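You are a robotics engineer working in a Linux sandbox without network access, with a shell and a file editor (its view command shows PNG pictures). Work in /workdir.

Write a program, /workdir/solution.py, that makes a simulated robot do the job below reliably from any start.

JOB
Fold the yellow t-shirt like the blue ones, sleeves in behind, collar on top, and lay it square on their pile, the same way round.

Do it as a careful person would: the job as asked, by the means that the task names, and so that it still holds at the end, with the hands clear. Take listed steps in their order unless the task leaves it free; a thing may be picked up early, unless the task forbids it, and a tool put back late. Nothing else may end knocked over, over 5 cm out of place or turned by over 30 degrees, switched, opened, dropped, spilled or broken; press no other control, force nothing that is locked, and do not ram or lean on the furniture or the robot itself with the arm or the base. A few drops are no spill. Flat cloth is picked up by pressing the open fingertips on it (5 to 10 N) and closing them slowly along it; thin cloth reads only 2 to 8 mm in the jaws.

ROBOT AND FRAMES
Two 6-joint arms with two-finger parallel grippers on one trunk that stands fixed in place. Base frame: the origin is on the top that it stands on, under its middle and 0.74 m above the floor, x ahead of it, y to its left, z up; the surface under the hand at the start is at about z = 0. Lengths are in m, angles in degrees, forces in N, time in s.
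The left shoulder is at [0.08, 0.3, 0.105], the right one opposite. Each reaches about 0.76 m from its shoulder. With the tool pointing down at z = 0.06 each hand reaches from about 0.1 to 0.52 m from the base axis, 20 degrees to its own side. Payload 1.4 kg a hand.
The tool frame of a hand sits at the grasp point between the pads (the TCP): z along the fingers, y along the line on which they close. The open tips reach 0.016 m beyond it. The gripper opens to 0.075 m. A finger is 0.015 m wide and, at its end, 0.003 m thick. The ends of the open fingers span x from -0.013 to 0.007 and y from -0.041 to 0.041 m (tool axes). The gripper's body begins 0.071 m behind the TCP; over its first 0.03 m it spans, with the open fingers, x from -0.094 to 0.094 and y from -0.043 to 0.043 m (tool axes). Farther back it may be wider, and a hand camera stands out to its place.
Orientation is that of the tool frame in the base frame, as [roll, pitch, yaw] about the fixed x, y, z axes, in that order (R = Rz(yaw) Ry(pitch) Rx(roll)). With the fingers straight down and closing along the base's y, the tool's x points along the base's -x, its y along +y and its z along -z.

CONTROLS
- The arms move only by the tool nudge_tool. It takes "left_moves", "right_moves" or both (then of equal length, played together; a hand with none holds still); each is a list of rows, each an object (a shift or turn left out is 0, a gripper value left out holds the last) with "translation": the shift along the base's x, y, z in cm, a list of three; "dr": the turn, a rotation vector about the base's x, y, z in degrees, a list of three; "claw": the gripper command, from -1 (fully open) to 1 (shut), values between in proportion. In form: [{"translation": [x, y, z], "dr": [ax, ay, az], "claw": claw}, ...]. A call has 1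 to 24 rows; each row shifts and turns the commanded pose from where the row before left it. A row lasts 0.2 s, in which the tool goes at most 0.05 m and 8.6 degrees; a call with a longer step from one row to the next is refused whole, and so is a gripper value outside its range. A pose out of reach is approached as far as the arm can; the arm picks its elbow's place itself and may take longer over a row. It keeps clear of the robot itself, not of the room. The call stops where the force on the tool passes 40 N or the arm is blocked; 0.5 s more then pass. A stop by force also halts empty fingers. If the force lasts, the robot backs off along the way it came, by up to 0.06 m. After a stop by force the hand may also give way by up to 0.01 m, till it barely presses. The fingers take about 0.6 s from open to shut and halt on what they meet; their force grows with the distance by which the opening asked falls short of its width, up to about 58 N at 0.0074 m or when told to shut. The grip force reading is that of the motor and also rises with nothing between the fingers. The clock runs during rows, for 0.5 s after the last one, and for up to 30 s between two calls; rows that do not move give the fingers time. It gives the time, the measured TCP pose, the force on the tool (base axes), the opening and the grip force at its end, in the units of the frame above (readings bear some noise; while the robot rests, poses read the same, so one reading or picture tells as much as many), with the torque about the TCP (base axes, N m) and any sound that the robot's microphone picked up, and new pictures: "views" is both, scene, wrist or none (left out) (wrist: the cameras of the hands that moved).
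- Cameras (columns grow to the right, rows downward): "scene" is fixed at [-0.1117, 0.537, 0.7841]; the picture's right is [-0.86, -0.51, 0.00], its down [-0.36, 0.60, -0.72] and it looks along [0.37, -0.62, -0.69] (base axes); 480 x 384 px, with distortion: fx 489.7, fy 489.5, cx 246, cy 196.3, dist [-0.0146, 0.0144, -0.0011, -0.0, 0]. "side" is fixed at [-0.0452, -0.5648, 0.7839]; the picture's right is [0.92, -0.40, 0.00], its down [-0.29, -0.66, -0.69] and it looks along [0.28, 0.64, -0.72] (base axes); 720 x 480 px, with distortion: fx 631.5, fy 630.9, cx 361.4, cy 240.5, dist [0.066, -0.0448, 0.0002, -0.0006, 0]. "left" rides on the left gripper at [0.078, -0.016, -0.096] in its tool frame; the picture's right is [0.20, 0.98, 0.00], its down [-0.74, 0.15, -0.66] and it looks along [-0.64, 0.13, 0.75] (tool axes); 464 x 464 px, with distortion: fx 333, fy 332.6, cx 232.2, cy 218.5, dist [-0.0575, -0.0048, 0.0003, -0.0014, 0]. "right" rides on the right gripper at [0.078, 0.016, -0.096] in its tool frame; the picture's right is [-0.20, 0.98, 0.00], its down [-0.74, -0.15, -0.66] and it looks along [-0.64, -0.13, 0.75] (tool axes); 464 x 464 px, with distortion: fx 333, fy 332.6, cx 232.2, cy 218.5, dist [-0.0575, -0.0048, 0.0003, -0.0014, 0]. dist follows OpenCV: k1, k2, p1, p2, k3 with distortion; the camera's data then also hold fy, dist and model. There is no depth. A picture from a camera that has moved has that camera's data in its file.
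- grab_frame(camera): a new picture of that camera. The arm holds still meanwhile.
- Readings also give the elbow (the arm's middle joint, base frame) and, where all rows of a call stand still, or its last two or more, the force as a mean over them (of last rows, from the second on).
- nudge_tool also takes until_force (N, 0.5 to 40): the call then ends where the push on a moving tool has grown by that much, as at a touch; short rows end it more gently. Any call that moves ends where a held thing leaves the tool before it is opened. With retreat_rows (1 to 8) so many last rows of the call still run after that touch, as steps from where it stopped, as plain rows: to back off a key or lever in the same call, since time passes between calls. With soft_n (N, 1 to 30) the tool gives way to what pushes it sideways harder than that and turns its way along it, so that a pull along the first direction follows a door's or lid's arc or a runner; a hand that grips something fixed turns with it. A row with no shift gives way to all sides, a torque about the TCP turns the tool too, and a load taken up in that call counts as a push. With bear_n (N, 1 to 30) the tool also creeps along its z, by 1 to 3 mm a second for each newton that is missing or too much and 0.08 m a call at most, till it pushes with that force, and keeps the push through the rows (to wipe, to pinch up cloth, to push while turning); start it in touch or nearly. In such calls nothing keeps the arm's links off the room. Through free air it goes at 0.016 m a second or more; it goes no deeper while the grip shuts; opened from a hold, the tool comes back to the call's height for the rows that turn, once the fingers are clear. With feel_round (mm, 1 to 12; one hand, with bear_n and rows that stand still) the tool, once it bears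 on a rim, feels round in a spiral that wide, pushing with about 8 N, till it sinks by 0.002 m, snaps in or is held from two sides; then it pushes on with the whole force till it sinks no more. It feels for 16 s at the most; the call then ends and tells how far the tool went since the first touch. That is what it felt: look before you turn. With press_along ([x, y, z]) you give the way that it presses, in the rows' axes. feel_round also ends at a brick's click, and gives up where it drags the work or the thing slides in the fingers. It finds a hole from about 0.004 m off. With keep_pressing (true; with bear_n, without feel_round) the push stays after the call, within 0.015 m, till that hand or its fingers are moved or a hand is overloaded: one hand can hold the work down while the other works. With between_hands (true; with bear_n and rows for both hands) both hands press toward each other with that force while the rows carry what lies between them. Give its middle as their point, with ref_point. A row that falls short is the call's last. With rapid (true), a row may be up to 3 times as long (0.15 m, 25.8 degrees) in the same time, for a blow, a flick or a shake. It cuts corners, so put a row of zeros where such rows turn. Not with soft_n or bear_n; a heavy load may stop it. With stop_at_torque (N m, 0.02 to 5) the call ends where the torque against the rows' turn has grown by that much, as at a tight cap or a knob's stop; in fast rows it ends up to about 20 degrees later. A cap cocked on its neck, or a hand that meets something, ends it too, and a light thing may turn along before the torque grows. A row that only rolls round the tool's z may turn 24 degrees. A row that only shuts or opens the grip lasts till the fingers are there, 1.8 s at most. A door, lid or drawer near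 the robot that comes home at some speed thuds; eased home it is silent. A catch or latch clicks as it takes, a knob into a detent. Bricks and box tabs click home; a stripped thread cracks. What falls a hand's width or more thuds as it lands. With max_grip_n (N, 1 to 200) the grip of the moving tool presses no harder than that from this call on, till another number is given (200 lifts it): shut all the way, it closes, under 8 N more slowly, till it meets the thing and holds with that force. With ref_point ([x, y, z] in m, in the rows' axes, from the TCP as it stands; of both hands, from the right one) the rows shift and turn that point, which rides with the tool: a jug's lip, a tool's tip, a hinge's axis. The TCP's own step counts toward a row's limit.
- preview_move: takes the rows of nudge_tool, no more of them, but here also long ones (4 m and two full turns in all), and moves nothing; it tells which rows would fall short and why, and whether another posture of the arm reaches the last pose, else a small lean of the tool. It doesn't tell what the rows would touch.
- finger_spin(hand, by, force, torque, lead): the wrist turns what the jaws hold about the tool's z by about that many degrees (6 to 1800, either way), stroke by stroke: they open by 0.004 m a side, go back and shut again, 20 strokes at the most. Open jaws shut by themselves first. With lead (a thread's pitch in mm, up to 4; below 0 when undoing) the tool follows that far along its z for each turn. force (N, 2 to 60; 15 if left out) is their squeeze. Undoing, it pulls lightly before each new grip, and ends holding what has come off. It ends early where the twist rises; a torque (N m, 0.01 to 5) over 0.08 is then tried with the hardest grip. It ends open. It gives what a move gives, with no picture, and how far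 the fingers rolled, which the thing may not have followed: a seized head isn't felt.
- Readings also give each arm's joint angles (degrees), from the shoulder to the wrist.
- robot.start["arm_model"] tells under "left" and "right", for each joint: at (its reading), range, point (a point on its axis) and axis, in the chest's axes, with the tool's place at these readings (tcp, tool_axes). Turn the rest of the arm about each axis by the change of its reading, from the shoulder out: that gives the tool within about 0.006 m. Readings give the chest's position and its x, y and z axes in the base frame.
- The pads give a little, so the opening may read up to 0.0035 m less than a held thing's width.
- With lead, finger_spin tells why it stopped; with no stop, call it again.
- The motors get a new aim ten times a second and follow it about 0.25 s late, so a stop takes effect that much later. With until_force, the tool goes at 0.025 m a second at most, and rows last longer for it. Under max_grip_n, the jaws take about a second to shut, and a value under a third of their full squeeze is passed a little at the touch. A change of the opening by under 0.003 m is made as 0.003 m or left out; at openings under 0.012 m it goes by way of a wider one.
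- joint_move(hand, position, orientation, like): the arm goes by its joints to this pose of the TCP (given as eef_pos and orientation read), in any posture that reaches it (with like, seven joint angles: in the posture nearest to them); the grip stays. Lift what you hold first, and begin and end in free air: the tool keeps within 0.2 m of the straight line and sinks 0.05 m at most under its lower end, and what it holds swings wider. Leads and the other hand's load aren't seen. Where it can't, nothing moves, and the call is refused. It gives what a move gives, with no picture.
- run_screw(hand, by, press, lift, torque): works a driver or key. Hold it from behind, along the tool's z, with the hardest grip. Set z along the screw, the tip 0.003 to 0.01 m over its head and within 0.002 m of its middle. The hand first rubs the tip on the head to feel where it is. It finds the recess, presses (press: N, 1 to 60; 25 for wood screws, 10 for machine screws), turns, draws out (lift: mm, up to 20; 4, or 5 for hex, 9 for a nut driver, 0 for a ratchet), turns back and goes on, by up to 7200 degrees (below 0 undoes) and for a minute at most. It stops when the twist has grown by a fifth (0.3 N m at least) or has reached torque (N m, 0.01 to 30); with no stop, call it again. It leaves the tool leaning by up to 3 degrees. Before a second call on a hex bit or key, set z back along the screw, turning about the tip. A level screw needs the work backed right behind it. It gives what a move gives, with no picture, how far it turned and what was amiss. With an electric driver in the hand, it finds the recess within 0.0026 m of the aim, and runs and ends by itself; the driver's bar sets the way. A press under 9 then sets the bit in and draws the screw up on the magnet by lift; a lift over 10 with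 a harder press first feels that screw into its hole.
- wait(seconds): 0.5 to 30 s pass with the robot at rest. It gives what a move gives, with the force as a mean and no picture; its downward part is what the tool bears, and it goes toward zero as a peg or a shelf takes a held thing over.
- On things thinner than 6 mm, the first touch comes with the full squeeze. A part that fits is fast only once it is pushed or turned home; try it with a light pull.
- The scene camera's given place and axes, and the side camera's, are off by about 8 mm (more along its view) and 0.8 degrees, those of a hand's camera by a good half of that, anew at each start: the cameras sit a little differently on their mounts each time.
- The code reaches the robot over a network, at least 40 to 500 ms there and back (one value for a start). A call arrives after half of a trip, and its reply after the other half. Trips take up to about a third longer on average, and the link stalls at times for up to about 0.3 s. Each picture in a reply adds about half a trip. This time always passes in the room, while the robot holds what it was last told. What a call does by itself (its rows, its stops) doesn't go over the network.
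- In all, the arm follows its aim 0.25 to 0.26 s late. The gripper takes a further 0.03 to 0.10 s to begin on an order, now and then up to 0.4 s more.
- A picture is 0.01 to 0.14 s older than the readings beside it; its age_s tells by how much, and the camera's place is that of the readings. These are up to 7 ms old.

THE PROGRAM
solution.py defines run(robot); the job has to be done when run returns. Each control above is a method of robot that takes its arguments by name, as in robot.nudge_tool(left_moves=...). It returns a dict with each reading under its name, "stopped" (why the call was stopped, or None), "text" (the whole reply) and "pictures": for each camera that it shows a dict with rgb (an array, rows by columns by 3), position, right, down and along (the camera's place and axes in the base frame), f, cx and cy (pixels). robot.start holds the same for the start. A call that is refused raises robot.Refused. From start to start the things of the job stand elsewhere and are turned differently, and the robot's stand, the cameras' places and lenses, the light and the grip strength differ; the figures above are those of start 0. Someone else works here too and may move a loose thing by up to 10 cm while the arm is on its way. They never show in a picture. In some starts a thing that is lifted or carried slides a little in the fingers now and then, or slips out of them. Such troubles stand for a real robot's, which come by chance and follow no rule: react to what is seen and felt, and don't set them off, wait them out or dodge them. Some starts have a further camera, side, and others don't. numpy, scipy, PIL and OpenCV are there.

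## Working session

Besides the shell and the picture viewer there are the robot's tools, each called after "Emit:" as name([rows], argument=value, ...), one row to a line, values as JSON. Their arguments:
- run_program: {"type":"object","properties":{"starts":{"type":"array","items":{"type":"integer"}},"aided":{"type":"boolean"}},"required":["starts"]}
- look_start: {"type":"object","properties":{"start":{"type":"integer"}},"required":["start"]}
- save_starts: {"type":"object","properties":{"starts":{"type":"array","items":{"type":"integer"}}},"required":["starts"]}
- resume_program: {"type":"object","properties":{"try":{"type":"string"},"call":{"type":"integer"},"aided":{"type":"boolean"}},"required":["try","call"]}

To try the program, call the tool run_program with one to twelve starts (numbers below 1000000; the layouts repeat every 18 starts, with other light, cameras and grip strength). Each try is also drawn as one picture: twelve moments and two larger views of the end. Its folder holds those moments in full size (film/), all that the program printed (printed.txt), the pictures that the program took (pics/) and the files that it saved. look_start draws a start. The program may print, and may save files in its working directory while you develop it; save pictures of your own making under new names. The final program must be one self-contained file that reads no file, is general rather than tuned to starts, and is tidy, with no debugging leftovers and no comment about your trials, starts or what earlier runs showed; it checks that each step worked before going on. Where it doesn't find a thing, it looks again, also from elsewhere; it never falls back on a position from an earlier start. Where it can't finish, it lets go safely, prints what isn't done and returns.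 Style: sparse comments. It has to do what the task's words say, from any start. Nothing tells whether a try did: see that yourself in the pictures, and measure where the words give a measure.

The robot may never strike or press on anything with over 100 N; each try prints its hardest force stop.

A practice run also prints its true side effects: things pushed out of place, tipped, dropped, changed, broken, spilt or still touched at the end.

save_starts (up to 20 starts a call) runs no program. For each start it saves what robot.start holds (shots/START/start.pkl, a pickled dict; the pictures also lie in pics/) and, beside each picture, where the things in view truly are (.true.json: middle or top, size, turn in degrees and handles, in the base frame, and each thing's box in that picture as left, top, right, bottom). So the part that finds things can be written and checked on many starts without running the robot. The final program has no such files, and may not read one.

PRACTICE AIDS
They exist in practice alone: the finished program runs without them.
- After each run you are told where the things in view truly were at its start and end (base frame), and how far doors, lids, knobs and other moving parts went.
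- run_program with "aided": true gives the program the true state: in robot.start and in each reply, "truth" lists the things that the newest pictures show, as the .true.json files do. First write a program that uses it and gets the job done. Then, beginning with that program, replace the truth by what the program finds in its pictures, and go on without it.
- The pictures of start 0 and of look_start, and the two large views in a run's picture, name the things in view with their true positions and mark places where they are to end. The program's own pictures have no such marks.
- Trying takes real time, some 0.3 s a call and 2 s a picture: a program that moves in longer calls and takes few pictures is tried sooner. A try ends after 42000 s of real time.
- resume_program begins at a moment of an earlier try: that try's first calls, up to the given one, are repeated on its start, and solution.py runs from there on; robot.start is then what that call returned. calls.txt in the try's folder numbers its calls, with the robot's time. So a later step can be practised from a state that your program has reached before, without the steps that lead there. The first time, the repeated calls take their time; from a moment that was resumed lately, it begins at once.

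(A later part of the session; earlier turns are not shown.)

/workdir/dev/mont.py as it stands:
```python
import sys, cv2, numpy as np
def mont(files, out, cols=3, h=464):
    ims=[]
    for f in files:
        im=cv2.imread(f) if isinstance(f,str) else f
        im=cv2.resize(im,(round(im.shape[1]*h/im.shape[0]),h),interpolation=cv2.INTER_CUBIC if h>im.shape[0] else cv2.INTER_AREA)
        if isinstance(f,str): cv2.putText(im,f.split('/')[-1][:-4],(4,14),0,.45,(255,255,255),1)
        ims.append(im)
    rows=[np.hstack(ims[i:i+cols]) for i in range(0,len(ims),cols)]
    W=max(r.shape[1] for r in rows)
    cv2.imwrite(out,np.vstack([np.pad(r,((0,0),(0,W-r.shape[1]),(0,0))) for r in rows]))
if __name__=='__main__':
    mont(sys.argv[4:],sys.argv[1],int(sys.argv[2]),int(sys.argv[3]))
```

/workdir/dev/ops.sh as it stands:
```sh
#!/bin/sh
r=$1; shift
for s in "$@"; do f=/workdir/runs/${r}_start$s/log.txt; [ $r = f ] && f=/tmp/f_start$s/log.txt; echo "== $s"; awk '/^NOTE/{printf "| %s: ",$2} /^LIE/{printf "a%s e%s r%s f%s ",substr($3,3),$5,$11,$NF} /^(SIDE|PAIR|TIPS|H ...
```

```bash
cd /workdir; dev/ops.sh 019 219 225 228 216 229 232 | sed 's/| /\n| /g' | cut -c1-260
```

```text
== 219

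| 0: a025 e23.5 r7.74 f0 
| 1: a054 e9.0 r7.98 f0 TIPS 
| 2: a047 e14.7 r7.05 f0 TIPS span0.361 
| 3: a056 e9.9 r6.31 f0 PAIR 
| 4: a068 e7.5 r5.94 f1 PAIR span0.346 
| 5: a090 e6.9 r3.34 f0 SIDE 
| 6: a101 e8.1 r2.15 f-1 SIDE 
| 7: a100 e7.9 r1.91 f-1 SIDE 
| 8: a090 e12.2 r2.40 f-1 SIDE 
| 9: a106 e7.5 r1.37 f-1 SIDE 
| 10: a109 e7.8 r0.92 f-1 FOLD 
| 11: (plans 5) FOLD 
| 12: BOX 0.16  0.371 filled 1.00 jut 0.011 wrinkles 78 HALF 
| 13: (plans 2) PACKET 0.092 0.223 0.171 0.183 turn 87 filled 0.98 jut 0.014 wrinkles 56 rough 0.96 print 0 CARRY 
| 14: PACKET  0.    -0.001 0.175 0.199 turn -7 filled 0.97 jut 0.013 wrinkles 39 rough 0.86 mis 1.03 print -0.005  0.057 EXP rub 0.008 by -0.     0.001 turn 7 
| 15: PACKET 0.004 0.003 0.174 0.21  turn -9 filled 0.97 jut 0.013 wrinkles 33 rough 0.88 mis 1.35 print -0.003  0.058 EXP rub 0.001 by 0.008 0.009 turn 20 
| 16: PACKET 0.005 0.004 0.172 0.205 turn -5 filled 0.98 jut 0.011 wrinkles 39 rough 0.74 mis 0.92 print 0.012 0.066 EXP tug 0 by -0.005 -0.004 turn 5 TUG at -0.094  0.117 by -0.006 -0.013 left 0.000 
| 17: PACKET 0.002 0.004 0.175 0.205 turn -4 filled 0.97 jut 0.008 wrinkles 28 rough 0.67 mis 0.85 print 0 EXP rub 0.008 by -0.014 -0.016 turn -7 
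| 18: PACKET -0.002  0.    0.178 0.207 turn -3 filled 0.97 jut 0.009 wrinkles 28 rough 0.77 mis 0.68 print 0 UNTIDY the folded t-shirt does not lie neatly on the pile 
| 19: a042 e16.8 r6.49 f0 MIDDLE 
| 20: a040 e19.0 r6.50 f0 TIPS 
| 21: a051 e14.6 r6.12 f1 TIPS span0.411 
| 22: a054 e12.8 r6.86 f0 
| 23: a034 e21.0 r6.99 f0 TIPS 
| 24: a029 e21.6 r7.41 f0 TIPS 
| 25: a038 e19.8 r6.64 f1 TIPS span0.402 
| 26: a052 e13.7 r7.05 f0 
| 27: a054 e13.1 r6.31 f0 TIPS MISSED 
| 28: a054 e13.2 r6.31 f0 TIPS 
| 29: a057 e10.4 r7.98 f0 PAIR TIPS span0.400 
| 30: a052 e12.7 r6.49 f0 
| 31: a039 e18.1 r6.59 f0 TIPS 
== 225

| 0: a027 e23.2 r7.61 f0 
| 1: a050 e13.0 r7.05 f0 TIPS span0.416 
| 2: a075 e4.3 r5.19 f0 SIDE 
| 3: a110 e6.8 r0.80 f-1 FOLD 
| 4: (plans 5) FOLD 
| 5: BOX 0.151 0.37  filled 1.00 jut 0.010 wrinkles 64 HALF 
| 6: (plans 2) PACKET 0.283 0.033 0.16  0.188 turn -127 filled 0.96 jut 0.012 wrinkles 38 rough 0.80 print -0.011  0.041 CARRY 
| 7: PACKET -0.    -0.004 0.184 0.189 turn -3 filled 0.95 jut 0.011 wrinkles 41 rough 0.76 mis 0.48 print -0.013  0.036 EXP rub 0.008 by 0.    0.004 turn 3 
| 8: PACKET -0.    -0.003 0.182 0.191 turn -4 filled 0.95 jut 0.012 wrinkles 48 rough 0.82 mis 0.63 print -0.013  0.035 EXP rub 0.001 by 0.012 0.015 turn 15 
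| 9: PACKET 0.001 0.001 0.183 0.19  turn 0 filled 0.97 jut 0.012 wrinkles 50 rough 0.79 mis 0.39 print -0.009  0.038 EXP tug 0 by -0.001 -0.001 turn -0 TUG at -0.07  0.   by -0.002 -0.    left 0.000 MISSED 
| 10: PACKET  0.001 -0.    0.183 0.189 turn -0 filled 0.97 jut 0.013 wrinkles 54 rough 0.84 mis 0.36 print -0.005  0.034 EXP rub 0.008 by -0.013 -0.012 turn -11 
| 11: PACKET  0.003 -0.    0.182 0.192 turn 2 filled 0.97 jut 0.011 wrinkles 51 rough 0.73 mis 0.51 print -0.011  0.035 
== 228

| 0: a026 e23.9 r7.98 f0 
| 1: a057 e9.4 r7.24 f0 PAIR TIPS span0.417 
| 2: a062 e9.8 r7.42 f0 PAIR 
| 3: a046 e16.7 r6.31 f0 TIPS span0.430 
| 4: a084 e8.3 r3.90 f0 SIDE 
| 5: a104 e9.0 r1.13 f1 SIDE 
| 6: a097 e8.2 r1.86 f-1 SIDE 
| 7: a110 e7.1 r0.84 f-1 FOLD 
| 8: (plans 5) FOLD 
| 9: BOX 0.161 0.37  filled 0.98 jut 0.021 wrinkles 103 HALF 
| 10: (plans 2) PACKET 0.042 0.254 0.184 0.193 turn -171 filled 0.97 jut 0.011 wrinkles 141 rough 0.73 print 0 CARRY MISSED 
| 11: PACKET 0.046 0.255 0.184 0.193 turn -170 filled 0.97 jut 0.013 wrinkles 138 rough 0.84 print 0 CARRY MISSED 
| 12: PACKET 0.042 0.254 0.183 0.194 turn -169 filled 0.97 jut 0.013 wrinkles 135 rough 0.87 print 0 CARRY 
| 13: PACKET  0.001 -0.012 0.19  0.198 turn -6 filled 0.98 jut 0.013 wrinkles 50 rough 0.89 mis 1.18 print 0 EXP rub 0.001 by -0.001  0.012 turn 6 
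| 14: PACKET  0.002 -0.012 0.192 0.2   turn -5 filled 0.96 jut 0.014 wrinkles 50 rough 0.93 mis 1.23 print -0.01   0.062 EXP rub 0.008 by -0.014  0.024 turn -6 
| 15: PACKET  0.001 -0.011 0.193 0.2   turn -3 filled 0.96 jut 0.013 wrinkles 58 rough 0.88 mis 1.10 print -0.021  0.067 EXP tug 0 by -0.001  0.011 turn 3 TUG at 0.08  0.041 by 0.002 0.016 left 0.003 
| 16: PACKET  0.003 -0.01  0.194 0.196 turn -2 filled 0.96 jut 0.017 wrinkles 50 rough 1.14 mis 0.89 print -0.005  0.056 EXP rub 0.001 by  0.009 -0.002 turn 13 
| 17: PACKET  0.003 -0.009 0.194 0.2   turn -2 filled 0.95 jut 0.016 wrinkles 50 rough 1.07 mis 0.91 print 0.004 0.058 
== 216

| 0: a028 e23.2 r7.53 f0 
| 1: a052 e12.4 r7.42 f0 TIPS span0.414 
| 2: a061 e9.3 r6.12 f0 SIDE 
| 3: a075 e15.1 r3.59 f0 
| 4: a050 e11.9 r7.98 f0 TIPS span0.396 
| 5: a069 e9.4 r5.57 f0 SIDE SIDE 
| 6: (plans 2) a108 e9.2 r1.49 f1 SIDE 
| 7: a110 e6.9 r0.87 f-1 FOLD 
| 8: (plans 7) FOLD 
| 9: BOX 0.193 0.377 filled 0.98 jut 0.019 wrinkles 87 HALF 
| 10: (plans 2) PACKET 0.144 0.14  0.221 0.168 turn 133 filled 0.97 jut 0.008 wrinkles 133 rough 2.04 print 0 UNTIDY the folded t-shirt was not brought to the pile 
| 11: a038 e18.2 r6.70 f0 
| 12: a043 e17.2 r7.61 f0 TIPS span0.412 
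| 13: a076 e11.1 r4.45 f0 SIDE 
| 14: a086 e13.4 r3.34 f1 SIDE 
| 15: a088 e12.3 r2.54 f-1 SIDE 
| 16: a096 e10.7 r2.62 f-1 SIDE 
| 17: a095 e10.8 r2.54 f-1 SIDE 
| 18: a097 e10.5 r2.50 f-1 SIDE 
| 19: a098 e10.0 r2.24 f-1 
| 20: a053 e13.9 r6.68 f0 TIPS span0.430 
| 21: a073 e9.9 r4.45 f0 SIDE 
| 22: a101 e10.4 r2.04 f1 SIDE 
| 23: a110 e7.5 r0.89 f-1 FOLD 
| 24: (plans 5) FOLD 
| 25: BOX 0.179 0.37  filled 0.99 jut 0.013 wrinkles 84 MISSED HALF 
| 26: (plans 2) BOX 0.179 0.364 filled 0.99 jut 0.012 wrinkles 70 MISSED HALF 
| 27: (plans 4) BOX 0.176 0.358 filled 0.99 jut 0.014 wrinkles 73 HALF 
| 28: (plans 2) PACKET 0.135 0.154 0.18  0.204 turn 135 filled 0.99 jut 0.009 wrinkles 175 rough 0.62 print 0 CARRY 
| 29: PACKET -0.007 -0.006 0.207 0.191 turn 1 filled 0.96 jut 0.009 wrinkles 33 rough 1.48 mis 1.44 print -0.004  0.065 EXP rub 0.001 by 0.007 0.006 turn -1 
| 30: PACKET -0.008 -0.004 0.209 0.187 turn 0 filled 0.96 jut 0.008 wrinkles 34 rough 1.53 mis 1.51 print -0.001  0.062 EXP rub 0.008 by -0.004  0.016 turn -12 
| 31: PACKET -0.009 -0.003 0.207 0.188 turn -0 filled 0.96 jut 0.008 wrinkles 37 rough 1.44 mis 1.47 print -0.001  0.064 EXP tug 0 by 0.009 0.003 turn 0 TUG at 0.1   0.127 by 0.008 0.004 left 0.000 
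| 32: PACKET -0.008 -0.003 0.203 0.19  turn 0 filled 0.97 jut 0.009 wrinkles 29 rough 1.31 mis 1.33 print -0.002  0.065 EXP rub 0.001 by  0.02  -0.009 turn 11 
| 33: PACKET -0.008 -0.005 0.21  0.186 turn 3 filled 0.96 jut 0.009 wrinkles 33 rough 1.57 mis 1.64 print -0.     0.066 UNTIDY the folded t-shirt does not lie neatly on the pile 
| 34: a045 e17.3 r6.12 f1 
== 229

| 0: a030 e22.6 r7.37 f0 
| 1: a042 e16.3 r7.98 f0 TIPS 
| 2: a046 e16.4 r7.24 f0 TIPS span0.430 
| 3: a084 e5.5 r4.82 f1 SIDE 
| 4: a099 e9.2 r1.67 f-1 SIDE 
| 5: a116 e4.1 r0.56 f-1 FOLD 
| 6: (plans 5) FOLD 
| 7: BOX 0.147 0.373 filled 1.00 jut 0.013 wrinkles 103 HALF 
| 8: (plans 2) PACKET 0.235 0.019 0.168 0.179 turn 77 filled 0.95 jut 0.010 wrinkles 137 rough 0.68 print 0 CARRY 
| 9: PACKET  0.012 -0.009 0.162 0.199 turn -6 filled 0.94 jut 0.014 wrinkles 41 rough 0.90 mis 1.07 print -0.01   0.072 EXP rub 0.008 by -0.012  0.009 turn 6 
| 10: PACKET  0.009 -0.007 0.157 0.203 turn -5 filled 0.95 jut 0.014 wrinkles 44 rough 0.90 mis 1.05 print -0.012  0.073 EXP rub 0.001 by 0.003 0.019 turn 16 
| 11: PACKET  0.009 -0.005 0.157 0.2   turn -2 filled 0.96 jut 0.015 wrinkles 45 rough 0.98 mis 0.84 print -0.01   0.075 EXP tug 0 by -0.009  0.005 turn 2 TUG at -0.071  0.144 by -0.011  0.002 left 0.002 
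| 12: PACKET  0.008 -0.005 0.159 0.202 turn -4 filled 0.96 jut 0.011 wrinkles 42 rough 0.76 mis 0.84 print -0.009  0.075 EXP rub 0.008 by -0.02  -0.007 turn -7 
| 13: PACKET  0.007 -0.004 0.156 0.206 turn -2 filled 0.95 jut 0.013 wrinkles 43 rough 0.86 mis 0.85 print -0.015  0.077 
== 232

| 0: a025 e23.8 r7.73 f0 
| 1: a051 e10.3 r7.98 f0 TIPS 
| 2: a043 e15.5 r6.31 f0 TIPS span0.393 
| 3: a049 e12.6 r6.31 f0 
| 4: a053 e13.7 r6.49 f0 TIPS span0.430 
| 5: a082 e6.4 r5.19 f0 SIDE 
| 6: a105 e7.6 r1.07 f-1 SIDE 
| 7: a105 e8.1 r1.11 f-1 FOLD 
| 8: (plans 5) FOLD 
| 9: BOX 0.162 0.363 filled 1.00 jut 0.010 wrinkles 74 MISSED HALF 
| 10: (plans 2) BOX 0.159 0.357 filled 1.00 jut 0.011 wrinkles 75 MISSED HALF 
| 11: (plans 2) BOX 0.159 0.356 filled 1.00 jut 0.010 wrinkles 75 MISSED HALF 
| 12: (plans 2) BOX 0.159 0.357 filled 1.00 jut 0.011 wrinkles 74 MISSED HALF 
| 13: (plans 2) BOX 0.16  0.357 filled 1.00 jut 0.011 wrinkles 74 MISSED HALF 
| 14: (plans 2) UNTIDY the t-shirt is not folded in half 
| 15: a060 e9.6 r6.12 f0 PAIR 
| 16: a038 e17.0 r7.98 f0 TIPS 
| 17: a048 e14.9 r6.68 f0 TIPS span0.364 
| 18: a076 e9.6 r4.82 f0 SIDE 
| 19: a106 e10.3 r1.21 f-1 SIDE 
| 20: a108 e9.0 r1.06 f-1 SIDE 
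| 21: (plans 2) a110 e6.2 r0.93 f-1 FOLD 
| 22: (plans 7) FOLD 
| 23: BOX 0.138 0.377 filled 1.00 jut 0.019 wrinkles 66 HALF 
| 24: (plans 10) PACKET 0.181 0.136 0.151 0.187 turn 145 filled 0.99 jut 0.010 wrinkles 43 rough 0.88 print 0 CARRY LOST 
| 25: PACKET 0.194 0.134 0.145 0.19  turn 137 filled 0.99 jut 0.009 wrinkles 34 rough 1.13 print 0 CARRY 
| 26: PACKET 0.013 0.005 0.142 0.192 turn -8 filled 0.98 jut 0.012 wrinkles 37 rough 1.26 mis 1.28 print 0 EXP rub 0.001 by -0.013 -0.005 turn 8 
| 27: PACKET 0.01  0.006 0.144 0.193 turn -9 filled 0.98 jut 0.010 wrinkles 39 rough 1.16 mis 1.51 print -0.027  0.06  EXP rub 0.008 by -0.022  0.006 turn -2 
| 28: PACKET 0.005 0.007 0.147 0.192 turn -9 filled 0.97 jut 0.010 wrinkles 43 rough 1.03 mis 1.43 print -0.029  0.062 EXP tug 0 by -0.005 -0.007 turn 9 TUG at -0.075  0.138 by -0.011 -0.019 left 0.001 
| 29: PACKET 0.004 0.004 0.151 0.188 turn -4 filled 0.96 jut 0.010 wrinkles 44 rough 0.89 mis 0.69 print -0.034  0.061 EXP rub 0.001 by  0.008 -0.016 turn 15 
| 30: PACKET 0.008 0.002 0.147 0.19  turn -2 filled 0.96 jut 0.011 wrinkles 41 rough 1.05 mis 1.05 print -0.028  0.059 SLIDE 
| 31: PACKET 0.006 0.003 0.148 0.191 turn -2 filled 0.97 jut 0.010 wrinkles 42 rough 1.02 mis 0.92 print -0.027  0.06  
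```

```bash
cd /workdir; dev/ops.sh 019 240 245 249 236 242 248 | sed 's/| /\n| /g' | cut -c1-220 | sed 's/filled/f/; s/wrinkles/w/; s/PACKET/P/'
```

```text
== 240

| 0: a026 e23.9 r7.68 f0 
| 1: a057 e9.2 r7.24 f0 PAIR TIPS span0.407 
| 2: a069 e7.2 r5.38 f0 SIDE SIDE SIDE SIDE SIDE SIDE SIDE SIDE SIDE SIDE PAIR span0.314 
| 3: a101 e9.0 r1.38 f-1 SIDE 
| 4: a109 e5.0 r1.07 f-1 SIDE 
| 5: a108 e7.2 r1.30 f-1 SIDE 
| 6: a110 e5.5 r1.21 f-1 FOLD 
| 7: (plans 5) FOLD 
| 8: BOX 0.148 0.359 f 0.99 jut 0.015 w 87 HALF 
| 9: (plans 2) P  0.135 -0.154 0.147 0.204 turn 61 f 0.98 jut 0.010 w 101 rough 1.04 print 0 CARRY 
| 10: P  0.009 -0.013 0.187 0.204 turn -13 f 0.89 jut 0.010 w 47 rough 1.04 mis 2.06 print 0.015 0.082 EXP rub 0.001 by -0.009  0.013 turn 13 
| 11: P  0.009 -0.01  0.184 0.207 turn -9 f 0.94 jut 0.008 w 60 rough 0.75 mis 1.53 print 0.008 0.087 EXP rub 0.008 by -0.021  0.022 turn -2 
| 12: P  0.01  -0.023 0.181 0.175 turn -5 f 0.95 jut 0.009 w 68 rough 0.62 mis 1.45 print -0.005  0.091 EXP tug 0 by -0.01   0.023 turn 5 TUG at 0.067 0.01  by -0.005  0.029 left 0.000 
| 13: P  0.01 -0.01 0.187 0.197 turn -9 f 0.90 jut 0.008 w 86 rough 0.95 mis 1.51 print -0.003  0.085 EXP rub 0.001 by  0.002 -0.002 turn 21 
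| 14: P  0.011 -0.008 0.184 0.2   turn -7 f 0.96 jut 0.008 w 68 rough 0.55 mis 1.23 print -0.009  0.089 SLIDE 
| 15: P  0.01 -0.01 0.186 0.199 turn -9 f 0.89 jut 0.010 w 71 rough 0.99 mis 1.43 print -0.002  0.089 SLIDE 
| 16: P  0.02  -0.026 0.169 0.176 turn -7 f 0.97 jut 0.008 w 70 rough 0.55 mis 1.54 print -0.007  0.093 SLIDE 
| 17: P  0.019 -0.022 0.171 0.174 turn -5 f 0.96 jut 0.008 w 93 rough 0.62 mis 1.44 print -0.022  0.101 UNTIDY the folded t-shirt does not lie neatly on the pile 
| 18: a040 e18.4 r6.47 f1 MIDDLE 
| 19: a031 e20.7 r7.21 f0 TIPS 
| 20: a045 e16.0 r7.98 f0 TIPS span0.387 
| 21: a073 e13.3 r5.01 f0 
| 22: a040 e17.6 r6.51 f0 TIPS 
| 23: a043 e17.5 r7.98 f0 TIPS span0.403 
| 24: a067 e12.1 r5.38 f1 
| 25: a044 e15.6 r6.31 f0 TIPS span0.398 
| 26: a074 e8.6 r5.38 f0 SIDE 
| 27: a081 e9.7 r4.08 f0 SIDE 
| 28: a100 e10.9 r1.53 f-1 SIDE 
| 29: a106 e8.2 r0.97 f-1 FOLD 
| 30: (plans 5) FOLD LOST 
| 31: FOLD 
== 245

| 0: a027 e23.6 r7.98 f0 
| 1: a042 e17.5 r7.98 f0 TIPS span0.411 
| 2: a065 e9.6 r5.38 f0 SIDE 
| 3: a080 e15.3 r5.01 f0 
| 4: a039 e17.7 r6.57 f0 TIPS 
| 5: a041 e18.4 r7.98 f0 TIPS span0.418 
| 6: a051 e14.4 r7.05 f0 
| 7: a042 e16.5 r6.31 f0 TIPS 
| 8: a051 e14.1 r6.31 f0 TIPS span0.429 
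| 9: a071 e10.5 r5.57 f0 SIDE 
| 10: a096 e11.2 r1.86 f-1 SIDE 
| 11: a100 e10.7 r1.50 f-1 SIDE 
| 12: a104 e9.1 r1.30 f-1 SIDE 
| 13: (plans 2) a104 e8.9 r1.17 f-1 FOLD 
| 14: (plans 5) FOLD 
| 15: FOLD 
| 16: BOX 0.177 0.356 f 0.94 jut 0.014 w 92 HALF 
| 17: (plans 2) P  0.128 -0.265 0.189 0.206 turn 142 f 0.94 jut 0.011 w 114 rough 0.76 print 0 CARRY 
| 18: P -0.011 -0.019 0.185 0.21  turn 18 f 0.97 jut 0.013 w 50 rough 0.88 mis 2.86 print -0.019  0.079 EXP rub 0.008 by 0.011 0.019 turn -18 
| 19: P -0.009 -0.019 0.186 0.21  turn 16 f 0.96 jut 0.011 w 48 rough 0.89 mis 2.62 print -0.018  0.083 EXP rub 0.001 by 0.021 0.031 turn -5 
| 20: P -0.005 -0.018 0.185 0.207 turn 15 f 0.96 jut 0.010 w 51 rough 0.74 mis 2.30 print -0.008  0.091 EXP tug 0 by 0.005 0.018 turn -15 TUG at -0.095  0.088 by 0.005 0.04  left 0.000 
| 21: P -0.009 -0.019 0.19  0.205 turn 16 f 0.96 jut 0.009 w 39 rough 0.73 mis 2.46 print -0.014  0.1   EXP rub 0.008 by -0.003  0.007 turn -27 
| 22: P -0.009 -0.019 0.19  0.205 turn 16 f 0.96 jut 0.010 w 40 rough 0.75 mis 2.46 print -0.014  0.099 SLIDE 
| 23: P -0.006 -0.018 0.192 0.205 turn 15 f 0.96 jut 0.011 w 49 rough 0.84 mis 2.30 print -0.015  0.098 SLIDE 
| 24: P -0.007 -0.018 0.189 0.204 turn 14 f 0.96 jut 0.011 w 48 rough 0.73 mis 2.22 print -0.013  0.098 SLIDE 
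| 25: P -0.005 -0.018 0.192 0.203 turn 15 f 0.96 jut 0.012 w 52 rough 0.82 mis 2.30 print -0.012  0.099 SLIDE 
| 26: P -0.007 -0.017 0.188 0.207 turn 14 f 0.95 jut 0.009 w 51 rough 0.73 mis 2.14 print -0.01   0.099 SLIDE 
| 27: P -0.008 -0.018 0.189 0.204 turn 15 f 0.95 jut 0.011 w 50 rough 0.72 mis 2.30 print -0.009  0.099 SLIDE UNTIDY the folded t-shirt does not lie neatly on the pile 
| 28: a043 e18.3 r6.23 f1 
| 29: a046 e18.5 r6.31 f0 TIPS 
== 249

| 0: a028 e23.6 r7.98 f0 MISSED 
| 1: a030 e22.3 r7.34 f0 
| 2: a049 e13.0 r7.42 f0 TIPS span0.394 
| 3: a068 e5.7 r5.57 f0 SIDE 
| 4: a112 e7.6 r0.97 f-1 FOLD 
| 5: (plans 5) FOLD 
| 6: FOLD 
| 7: FOLD 
| 8: FOLD 
| 9: BOX 0.161 0.365 f 0.99 jut 0.017 w 64 HALF 
| 10: (plans 2) P 0.27  0.065 0.17  0.197 turn 1 f 0.97 jut 0.012 w 100 rough 0.78 print 0 CARRY 
| 11: P -0.017 -0.011 0.188 0.197 turn 4 f 0.97 jut 0.007 w 26 rough 0.66 mis 1.55 print -0.013  0.074 EXP rub 0.008 by 0.017 0.011 turn -4 
| 12: P -0.017 -0.011 0.189 0.195 turn 3 f 0.97 jut 0.007 w 28 rough 0.72 mis 1.58 print -0.009  0.073 EXP rub 0.001 by 0.029 0.023 turn 8 
| 13: P -0.015 -0.009 0.189 0.195 turn 3 f 0.97 jut 0.008 w 37 rough 0.71 mis 1.45 print -0.004  0.077 EXP tug 0 by 0.015 0.009 turn -3 TUG at 0.088 0.14  by 0.018 0.003 left 0.003 
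| 14: P -0.01  -0.009 0.19  0.196 turn 0 f 0.99 jut 0.008 w 38 rough 0.74 mis 1.03 print 0.008 0.081 EXP rub 0.008 by -0.002 -0.003 turn -11 
| 15: P -0.011 -0.008 0.19  0.196 turn -1 f 0.99 jut 0.008 w 36 rough 0.74 mis 1.10 print 0.009 0.079 SLIDE 
| 16: P -0.011 -0.007 0.191 0.194 turn -1 f 0.99 jut 0.009 w 37 rough 0.78 mis 1.15 print 0.008 0.078 SLIDE 
| 17: P -0.011 -0.006 0.191 0.199 turn -1 f 0.99 jut 0.007 w 37 rough 0.79 mis 1.15 print 0.009 0.079 SLIDE 
| 18: P -0.011 -0.008 0.191 0.197 turn 0 f 0.99 jut 0.008 w 37 rough 0.80 mis 1.18 print 0.008 0.08  SLIDE 
| 19: P -0.01  -0.007 0.189 0.198 turn -1 f 0.99 jut 0.008 w 37 rough 0.72 mis 1.05 print 0.008 0.08  
== 236

| 0: a028 e22.5 r7.47 f0 MISSED 
| 1: a028 e22.7 r7.79 f0 MISSED 
| 2: a029 e23.2 r7.38 f0 
| 3: a052 e10.5 r7.98 f0 TIPS span0.398 
| 4: a064 e9.9 r7.42 f0 SIDE SIDE SIDE SIDE SIDE SIDE SIDE SIDE SIDE SIDE PAIR 
| 5: a046 e15.6 r6.31 f0 TIPS span0.402 
| 6: a078 e8.6 r4.27 f0 SIDE 
| 7: a096 e9.2 r2.23 f-1 SIDE 
| 8: a094 e7.5 r2.23 f0 SIDE 
| 9: a091 e11.0 r3.34 f1 SIDE SIDE 
| 10: (plans 2) a104 e7.6 r1.43 f-1 SIDE 
| 11: a107 e8.5 r1.21 f-1 FOLD 
| 12: (plans 5) FOLD 
| 13: BOX 0.169 0.365 f 0.99 jut 0.016 w 69 HALF 
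| 14: (plans 2) P 0.147 0.152 0.176 0.184 turn 36 f 0.96 jut 0.017 w 42 rough 1.12 print 0.001 0.042 CARRY 
| 15: P -0.004  0.007 0.2   0.183 turn 0 f 0.95 jut 0.012 w 36 rough 1.16 mis 1.05 print -0.005  0.034 EXP rub 0.001 by  0.004 -0.007 turn -0 
| 16: P -0.005  0.007 0.2   0.183 turn 0 f 0.96 jut 0.011 w 40 rough 1.17 mis 1.06 print -0.006  0.033 EXP rub 0.008 by -0.007  0.005 turn -12 
| 17: P -0.004  0.006 0.2   0.185 turn 1 f 0.96 jut 0.012 w 41 rough 1.17 mis 1.07 print -0.006  0.034 EXP tug 0 by  0.004 -0.006 turn -1 TUG at 0.076 0.01  by  0.003 -0.007 left 0.000 
| 18: P -0.004  0.006 0.2   0.184 turn 1 f 0.96 jut 0.012 w 37 rough 1.17 mis 1.07 print -0.004  0.033 EXP rub 0.001 by  0.016 -0.018 turn 10 
| 19: P -0.004  0.006 0.197 0.185 turn -1 f 0.96 jut 0.011 w 41 rough 1.03 mis 0.97 print -0.001  0.032 
== 242

| 0: a028 e23.0 r7.52 f0 
| 1: a048 e13.7 r7.98 f0 TIPS span0.413 
| 2: a062 e10.3 r5.57 f0 SIDE 
| 3: a115 e6.5 r0.77 f-1 FOLD 
| 4: (plans 7) FOLD LOST 
| 5: FOLD 
| 6: BOX 0.173 0.364 f 0.93 jut 0.015 w 103 HALF 
| 7: (plans 2) P 0.182 0.205 0.178 0.195 turn 49 f 0.95 jut 0.010 w 61 rough 0.66 print 0 CARRY 
| 8: P -0.023 -0.016 0.187 0.207 turn 20 f 0.90 jut 0.016 w 74 rough 1.05 mis 3.09 print -0.025  0.078 EXP rub 0.001 by 0.023 0.016 turn -20 
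| 9: P -0.017 -0.013 0.192 0.204 turn 17 f 0.91 jut 0.014 w 74 rough 0.92 mis 2.78 print -0.025  0.084 EXP rub 0.008 by 0.005 0.025 turn -29 
| 10: P -0.015 -0.008 0.19  0.204 turn 12 f 0.92 jut 0.015 w 81 rough 1.03 mis 1.90 print -0.021  0.089 EXP tug 0 by 0.015 0.008 turn -12 TUG at 0.082 0.146 by  0.025 -0.013 left 0.007 
| 11: P -0.009 -0.007 0.193 0.204 turn 10 f 0.95 jut 0.015 w 89 rough 1.03 mis 1.53 print -0.022  0.087 EXP rub 0.001 by  0.021 -0.005 turn 2 
| 12: P -0.008 -0.008 0.195 0.203 turn 12 f 0.96 jut 0.012 w 82 rough 0.97 mis 1.98 print -0.02   0.084 SLIDE 
| 13: P -0.008 -0.008 0.193 0.203 turn 11 f 0.96 jut 0.014 w 86 rough 0.91 mis 1.75 print -0.018  0.085 SLIDE 
| 14: P -0.007 -0.009 0.193 0.205 turn 11 f 0.96 jut 0.013 w 87 rough 0.89 mis 1.67 print -0.019  0.089 SLIDE 
| 15: P -0.008 -0.007 0.193 0.203 turn 10 f 0.96 jut 0.016 w 88 rough 1.09 mis 1.51 print -0.017  0.085 SLIDE 
| 16: P -0.006 -0.009 0.193 0.202 turn 11 f 0.96 jut 0.013 w 91 rough 0.89 mis 1.82 print -0.019  0.088 SLIDE 
| 17: P -0.007 -0.008 0.193 0.202 turn 12 f 0.96 jut 0.014 w 89 rough 0.93 mis 1.90 print -0.02   0.087 SLIDE UNTIDY the folded t-shirt does not lie neatly on the pile 
| 18: a044 e18.5 r6.17 f1 MIDDLE 
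| 19: a033 e21.6 r7.24 f0 TIPS 
| 20: a055 e15.9 r6.12 f1 TIPS span0.430 
| 21: a060 e10.0 r6.31 f0 PAIR span0.368 
| 22: a074 e11.3 r4.27 f0 SIDE SIDE SIDE SIDE SIDE SIDE SIDE SIDE SIDE SIDE SIDE SIDE PAIR span0.331 
| 23: a095 e8.6 r2.23 f1 SIDE 
| 24: a105 e6.5 r1.67 f1 SIDE 
| 25: a113 e5.1 r0.77 f-1 FOLD 
| 26: (plans 5) FOLD 
| 27: BOX 0.162 0.374 f 1.00 jut 0.009 w 70 HALF 
| 28: (plans 2) P  0.257 -0.009 0.185 0.19  turn 164 f 0.98 jut 0.011 w 85 rough 0.72 print 0 CARRY 
| 29: P -0.015 -0.007 0.196 0.203 turn 4 f 0.89 jut 0.014 w 45 rough 1.02 mis 1.70 print -0.022  0.057 EXP rub 0.001 by 0.015 0.007 turn -4 
| 30: P -0.013 -0.005 0.195 0.207 turn 4 f 0.89 jut 0.014 w 43 rough 1.02 mis 1.58 print -0.023  0.055 EXP rub 0.008 by 0.001 0.017 turn -16 
| 31: P -0.013 -0.005 0.195 0.204 turn 5 f 0.89 jut 0.014 w 47 rough 0.99 mis 1.62 print -0.023  0.057 EXP tug 0 by 0.013 0.005 turn -5 TUG at 0.071 0.146 by  0.018 -0.002 left 0.001 
| 32: P -0.014 -0.006 0.195 0.204 turn 4 f 0.90 jut 0.015 w 46 rough 1.01 mis 1.66 print -0.023  0.056 EXP rub 0.001 by  0.026 -0.006 turn 7 
| 33: P -0.012 -0.005 0.196 0.205 turn 4 f 0.90 jut 0.014 w 51 rough 0.99 mis 1.54 print -0.017  0.054 SLIDE 
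| 34: P -0.013 -0.005 0.196 0.204 turn 6 f 0.90 jut 0.014 w 50 rough 0.99 mis 1.62 print -0.015  0.055 SLIDE 
| 35: P -0.013 -0.005 0.196 0.205 turn 5 f 0.90 jut 0.014 w 49 rough 1.00 mis 1.64 print -0.017  0.054 SLIDE 
| 36: P -0.014 -0.006 0.197 0.206 turn 5 f 0.90 jut 0.014 w 51 rough 1.02 mis 1.68 print -0.017  0.055 SLIDE 
| 37: P -0.013 -0.005 0.196 0.205 turn 6 f 0.91 jut 0.014 w 50 rough 1.02 mis 1.66 print -0.017  0.055 SLIDE 
| 38: P -0.012 -0.005 0.194 0.204 turn 5 f 0.91 jut 0.014 w 52 rough 0.93 mis 1.53 print -0.016  0.055 SLIDE UNTIDY the folded t-shirt does not lie neatly on the pile 
| 39: a044 e18.1 r6.15 f1 
== 248

| 0: a027 e23.5 r7.98 f0 
| 1: a047 e15.7 r6.31 f0 TIPS 
| 2: a044 e16.4 r7.98 f0 TIPS span0.430 
| 3: a085 e6.5 r3.90 f0 SIDE 
| 4: a109 e6.5 r1.03 f1 SIDE 
| 5: a108 e7.4 r1.28 f-1 SIDE 
| 6: a111 e5.9 r1.24 f-1 SIDE 
| 7: (plans 2) a108 e7.9 r1.26 f-1 FOLD 
| 8: (plans 5) FOLD 
| 9: BOX 0.154 0.368 f 0.99 jut 0.011 w 119 HALF 
| 10: (plans 2) P 0.322 0.026 0.16  0.194 turn 54 f 0.97 jut 0.009 w 69 rough 0.63 print 0 CARRY LOST 
| 11: P 0.351 0.018 0.169 0.198 turn 56 f 0.97 jut 0.011 w 45 rough 0.72 print 0 CARRY MISSED 
| 12: P 0.352 0.018 0.169 0.197 turn 56 f 0.97 jut 0.011 w 45 rough 0.74 print 0 CARRY 
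| 13: P  0.005 -0.003 0.145 0.199 turn -7 f 0.93 jut 0.011 w 83 rough 1.13 mis 1.03 print -0.03   0.057 EXP rub 0.001 by -0.005  0.003 turn 7 
| 14: P  0.004 -0.006 0.149 0.203 turn -10 f 0.93 jut 0.009 w 73 rough 0.97 mis 1.59 print -0.021  0.066 EXP rub 0.008 by -0.016  0.018 turn -1 
| 15: P -0.001 -0.004 0.15  0.205 turn -7 f 0.93 jut 0.010 w 64 rough 0.92 mis 1.11 print -0.012  0.066 EXP tug 0 by 0.001 0.004 turn 7 TUG at 0.078 0.097 by 0.001 0.014 left 0.003 
| 16: P  0.006 -0.008 0.152 0.213 turn -11 f 0.93 jut 0.011 w 43 rough 0.98 mis 1.82 print -0.012  0.074 EXP rub 0.001 by  0.006 -0.004 turn 23 
| 17: P  0.041 -0.011 0.062 0.219 turn -4 f 0.82 jut 0.009 w 35 rough 4.59 mis 5.30 print 0 UNTIDY the folded t-shirt does not lie neatly on the pile 
| 18: a036 e21.8 r6.85 f1 
| 19: a047 e17.4 r6.12 f0 TIPS 
| 20: a051 e15.1 r6.31 f0 TIPS span0.430 
| 21: a073 e6.1 r5.57 f0 SIDE 
| 22: a093 e11.0 r2.78 f1 SIDE 
| 23: a102 e10.1 r1.38 f-1 SIDE 
| 24: a102 e6.7 r2.23 f-1 SIDE 
| 25: a105 e8.1 r1.41 f-1 SIDE 
| 26: a113 e6.3 r1.03 f-1 FOLD 
| 27: (plans 9) FOLD 
| 28: BOX 0.16  0.377 f 1.00 jut 0.011 w 95 HALF 
| 29: (plans 2) P 0.337 0.025 0.162 0.186 turn 45 f 0.99 jut 0.010 w 73 rough 0.64 print 0 CARRY 
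| 30: P -0.001 -0.015 0.153 0.199 turn -5 f 1.00 jut 0.010 w 36 rough 0.81 mis 1.34 print -0.023  0.057 EXP rub 0.001 by 0.001 0.015 turn 5 
| 31: P -0.001 -0.015 0.156 0.2   turn -7 f 0.99 jut 0.011 w 38 rough 0.73 mis 1.47 print -0.02   0.058 EXP rub 0.008 by -0.011  0.027 turn -5 
| 32: P -0.005 -0.009 0.158 0.201 turn -7 f 0.99 jut 0.010 w 43 rough 0.68 mis 1.16 print -0.022  0.061 EXP tug 0 by 0.005 0.009 turn 7 TUG at 0.079 0.119 by 0.002 0.019 left 0.000 
| 33: P -0.004 -0.006 0.155 0.205 turn -6 f 0.98 jut 0.013 w 45 rough 0.90 mis 1.05 print -0.021  0.062 EXP rub 0.001 by  0.016 -0.006 turn 17 
| 34: P -0.003 -0.008 0.155 0.203 turn -4 f 0.99 jut 0.013 w 50 rough 0.88 mis 1.04 print -0.019  0.062 SLIDE 
| 35: P -0.003 -0.008 0.157 0.203 turn -5 f 0.98 jut 0.012 w 53 rough 0.82 mis 1.05 print -0.02   0.062 SLIDE 
| 36: P -0.003 -0.008 0.156 0.202 turn -5 f 0.99 jut 0.012 w 53 rough 0.82 mis 1.04 print -0.02   0.061 SLIDE 
| 37: P -0.002 -0.008 0.158 0.203 turn -5 f 0.98 jut 0.012 w 54 rough 0.81 mis 1.07 print -0.021  0.062 
```

```bash
cd /workdir; cat dev/c46.py; cat dev/sheet.py; cat dev/use.py; cat dev/c38.py
```

```text
"""before / after pairs in the packet's own way; after at height z with true pile"""
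exec(open('/workdir/dev/use.py').read())
import re
run=sys.argv[1]; H=int(sys.argv[2]); ims=[]; R=float(os.environ.get('R',.16))
def cut(im,o,v):
    u=-across(v); M=cv2.getAffineTransform(np.float32([px(o),px(o+R*u),px(o+R*v)]),np.float32([(H/2,H/2),(H,H/2),(H/2,0)]))
    return cv2.warpAffine(im,M,(H,H),flags=cv2.INTER_CUBIC),lambda p:tuple((np.array([(p[:2]-o)@u,-(p[:2]-o)@v])/R*H/2+H/2).round().astype(int).tolist())
for a in sys.argv[3:]:
    s,ns=a.split(':'); L=open(f'/workdir/runs/{run}_start{s}/log.txt').read().split('NOTE ')
    for n in map(int,ns.split(',')):
        pl=[l for l in L[n].split('\n') if l.startswith('plan')][-1]; G=re.findall(r"'(\w)\w+': \(array\(\[\s*(\S+)\s*,\s*(\S+?)\s*\]\), (\S+?)\)",pl)
        rig,V,d=undump(f'/workdir/runs/{run}_start{s}/step{n-1}.pkl'); v=heading(np.radians(float(G[0][3])))
        im,f=cut(show(fused(V,rig.ground(GRID)+.018)),d['centre'],v)
        for h,x,y,t in G: cv2.circle(im,f(np.array([float(x),float(y)])),4,(0,0,255) if h=='l' else (255,0,0),-1)
        cv2.putText(im,'%s.%d'%(s,n-1),(3,14),0,.5,(255,255,255),1); ims.append(im); est=rig.pile
        rig,V,d=undump(f'/workdir/runs/{run}_start{s}/step{n}.pkl'); B=sorted([x for x in d['all'] or [] if 'blue' in x['name']],key=lambda x:-x['centre'][2])
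        P=upright(np.array(B[0]['centre'][:2]),heading(np.radians(B[0]['yaw']+90))) if B else upright(est.middle,est.way)
        im,f=cut(show(fused(V,.058)),P.origin,P.v); C=np.array([(-1,-1),(1,-1),(1,1),(-1,1)])*(.09,.0995)
        if B: cv2.polylines(im,[np.array([f(P(c)) for c in C])],True,(255,255,255),1)
        cv2.polylines(im,[np.array([f(upright(est.middle,est.way)(c)) for c in C])],True,(255,255,0),1)
        for p,col in zip(d['released'],[(0,0,255),(255,0,0)]): cv2.circle(im,f(np.array(p)),4,col,-1)
        t=d['truth']
        if t:
            for p in t['corners']: cv2.circle(im,f(np.array(p)),3,(255,255,255),-1)
            for p in t['own_corners']: cv2.circle(im,f(np.array(p)),3,(255,0,255),1)
            cv2.circle(im,f(np.array(t['neck'])),4,(0,200,0),-1); cv2.putText(im,'top %.3f neck z %.3f'%(t['top_z'],t['neck'][2]),(3,H-5),0,.45,(255,255,255),1)
        ims.append(im)
mont(ims,'/workdir/v/a.png',int(os.environ.get('C',6)),H)
exec(open('/workdir/dev/use.py').read())
run=sys.argv[1]; H=int(sys.argv[2]); cols=int(os.environ.get('C',0)); rows=[]; R=float(os.environ.get('R',.27))
for a in sys.argv[3:]:
    s,_,pick=a.partition(':')
    fs=sorted(glob.glob(f'/workdir/runs/{run}_start{s}/step*.pkl'),key=lambda f:int(f.split('step')[-1][:-4])); rows.append([])
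    if pick: fs=eval('fs[%s]'%pick.replace('_',':')) if '_' in pick else [fs[int(i)] for i in pick.split(',')]
    for f in fs:
        rig,V,d=undump(f); t=d['truth']; im=show(fused(V,rig.ground(GRID)+.008)); mark(im,t)
        c=t['centre'] if t else d.get('centre',(.3,0))
        im=crop(im,c[:2],R); im=cv2.resize(im,(H,H),interpolation=cv2.INTER_AREA if H<len(im) else cv2.INTER_CUBIC)
        cv2.putText(im,'%s.%s %s'%(s,f.split('step')[-1][:-4],d.get('what','')),(3,12),0,.42,(255,255,255),1); rows[-1].append(im)
if cols: mont([x for r in rows for x in r+[0*r[0]]*(-len(r)%cols*('P' in os.environ))],'/workdir/v/a.png',cols,H)
else: n=max(map(len,rows)); mont([x for r in rows for x in r+[0*r[0]]*(n-len(r))],'/workdir/v/a.png',n,H)
import glob,sys,pickle,json,time,os
for f in sorted(glob.glob('/workdir/src/[a-y]*.py')): exec(compile(open(f).read(),f,'exec'))
sys.path.insert(0,'/workdir/dev')
from mont import mont
np.set_printoptions(suppress=True,linewidth=190,precision=3)
def show(im): return np.ascontiguousarray(im[::-1,::-1,::-1])
def px(p): return (np.array(GRID.shape[1::-1])-1-cells(p)[...,::-1]).round().astype(np.int32)
def edge(im,mask,col):
    cv2.drawContours(im,cv2.findContours(np.ascontiguousarray(mask[::-1,::-1]).astype(np.uint8),cv2.RETR_LIST,cv2.CHAIN_APPROX_NONE)[0],-1,col,1)
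def truth(s):
    T={}
    for c in ('side','scene','left','right'):
        try:
            for t in json.load(open(f'/workdir/shots/{s}/pics/000_{c}.true.json'))['things']: T[(t['name'],tuple(t['centre']))]=t
        except Exception: pass
    return list(T.values())
def true_pile(s): return max([t for t in truth(s) if 'blue' in t['name']],key=lambda t:t['centre'][2])
def undump(f):
    d=pickle.load(open(f,'rb')); V=[]
    for x in d['views']:
        v=View.__new__(View); v.__dict__.update(x); v.rgb=cv2.imdecode(x['rgb'],1); v.open=np.unpackbits(x['open'])[:v.rgb[...,0].size].reshape(v.rgb.shape[:2]); V.append(v)
        if v.name in HANDS: v.backlash=backlash(v.name,v.joints)
    rig=Rig.__new__(Rig); rig.errors=d['errors']; rig.table=np.unpackbits(d['table'])[:GRID[...,0].size].reshape(GRID.shape[:2])>0
    rig.pile=Pile.__new__(Pile); rig.pile.middle,rig.pile.way=d['pile'][:2]; rig.pile.frame=upright(*d['pile'][:2])
    rig.clutter=np.unpackbits(d['clutter'])[:rig.table.size].reshape(rig.table.shape)>0 if 'clutter' in d else rig.table&False
    return rig,V,d
def fused(V,z):
    o=[v.overhead(z) for v in V]; w=[(cv2.distanceTransform(m.astype(np.uint8),2,3).clip(0,8)*(-unit(at(GRID)-v.eye)[...,2])**12)[...,None]**2 for (a,m),v in zip(o,V)]
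    g=[110/np.median(a[m][:,1]) for a,m in o]
    return np.clip(sum(a*k*x for (a,m),k,x in zip(o,w,g))/(sum(w)+1e-12),0,255).astype(np.uint8)
def crop(im,c,r=.29):
    x,y=px(np.array(c)); n=int(r/CELL); im=np.pad(im,((n,n),(n,n),(0,0))); return np.ascontiguousarray(im[y:y+2*n,x:x+2*n])
def mark(im,t):
    if t:
        for p,col in zip(t['own_corners']+[t['neck']],[(0,0,255),(0,0,255),(255,0,0),(255,0,0),(0,160,0)]): cv2.circle(im,tuple(px(np.array(p)).tolist()),3,col,-1)
"""pictures taken during op n: RUN H cams start:n,n (suffix l/r/s picks the camera)"""
import sys,os,glob,cv2,json,pickle,numpy as np
sys.path.insert(0,'/workdir/dev'); from mont import mont
def spans(run,s):
    D=f'/workdir/runs/{run}_start{s}'; P=sorted((int(os.path.basename(f).split('_')[0]),json.load(open(f))['position']) for f in glob.glob(D+'/pics/*_left.json'))
    out=[]; k0=0
    for n in range(len(glob.glob(D+'/step*.pkl'))):
        V=[v for v in pickle.load(open(f'{D}/step{n}.pkl','rb'))['views'] if v['name']=='left']; ks=[]
        for v in V:
            k0=next(k for k,p in P if k>k0 and np.abs(np.array(p)-v['read'][0]).max()<2e-4); ks.append(k0)
        out.append(ks)
    return [(a[-1],b[0]) for a,b in zip(out,out[1:]+[[9999]])]
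if __name__=='__main__':
    run,H,cams=sys.argv[1],int(sys.argv[2]),sys.argv[3]; ims=[]
    for a in sys.argv[4:]:
        s,ns=a.split(':'); O=spans(run,s)
        for n in ns.split(','):
            cs=cams
            if n[-1] in 'lrsd': cs=n[-1]; n=n[:-1]
            for c in cs:
                name=dict(l='left',r='right',s='scene',d='side')[c]
                ks=[k for k in range(O[int(n)][0]+1,min(O[int(n)][1],O[int(n)][0]+40)) if os.path.exists(f'/workdir/runs/{run}_start{s}/pics/{k:03d}_{name}.png')]
                for k in ks[-2:] if c in 'lr' else ks:
                    im=cv2.imread(f'/workdir/runs/{run}_start{s}/pics/{k:03d}_{name}.png')
                    if c in 'lr' and 'Z' in os.environ: im=np.ascontiguousarray(im[60:380,70:390])
                    cv2.putText(im,f'{s}.{n} {c}{k}',(4,22),0,.8,(255,255,255),2); ims.append(im)
    mont(ims,'/workdir/v/a.png',int(os.environ.get('C',6)),H)
```

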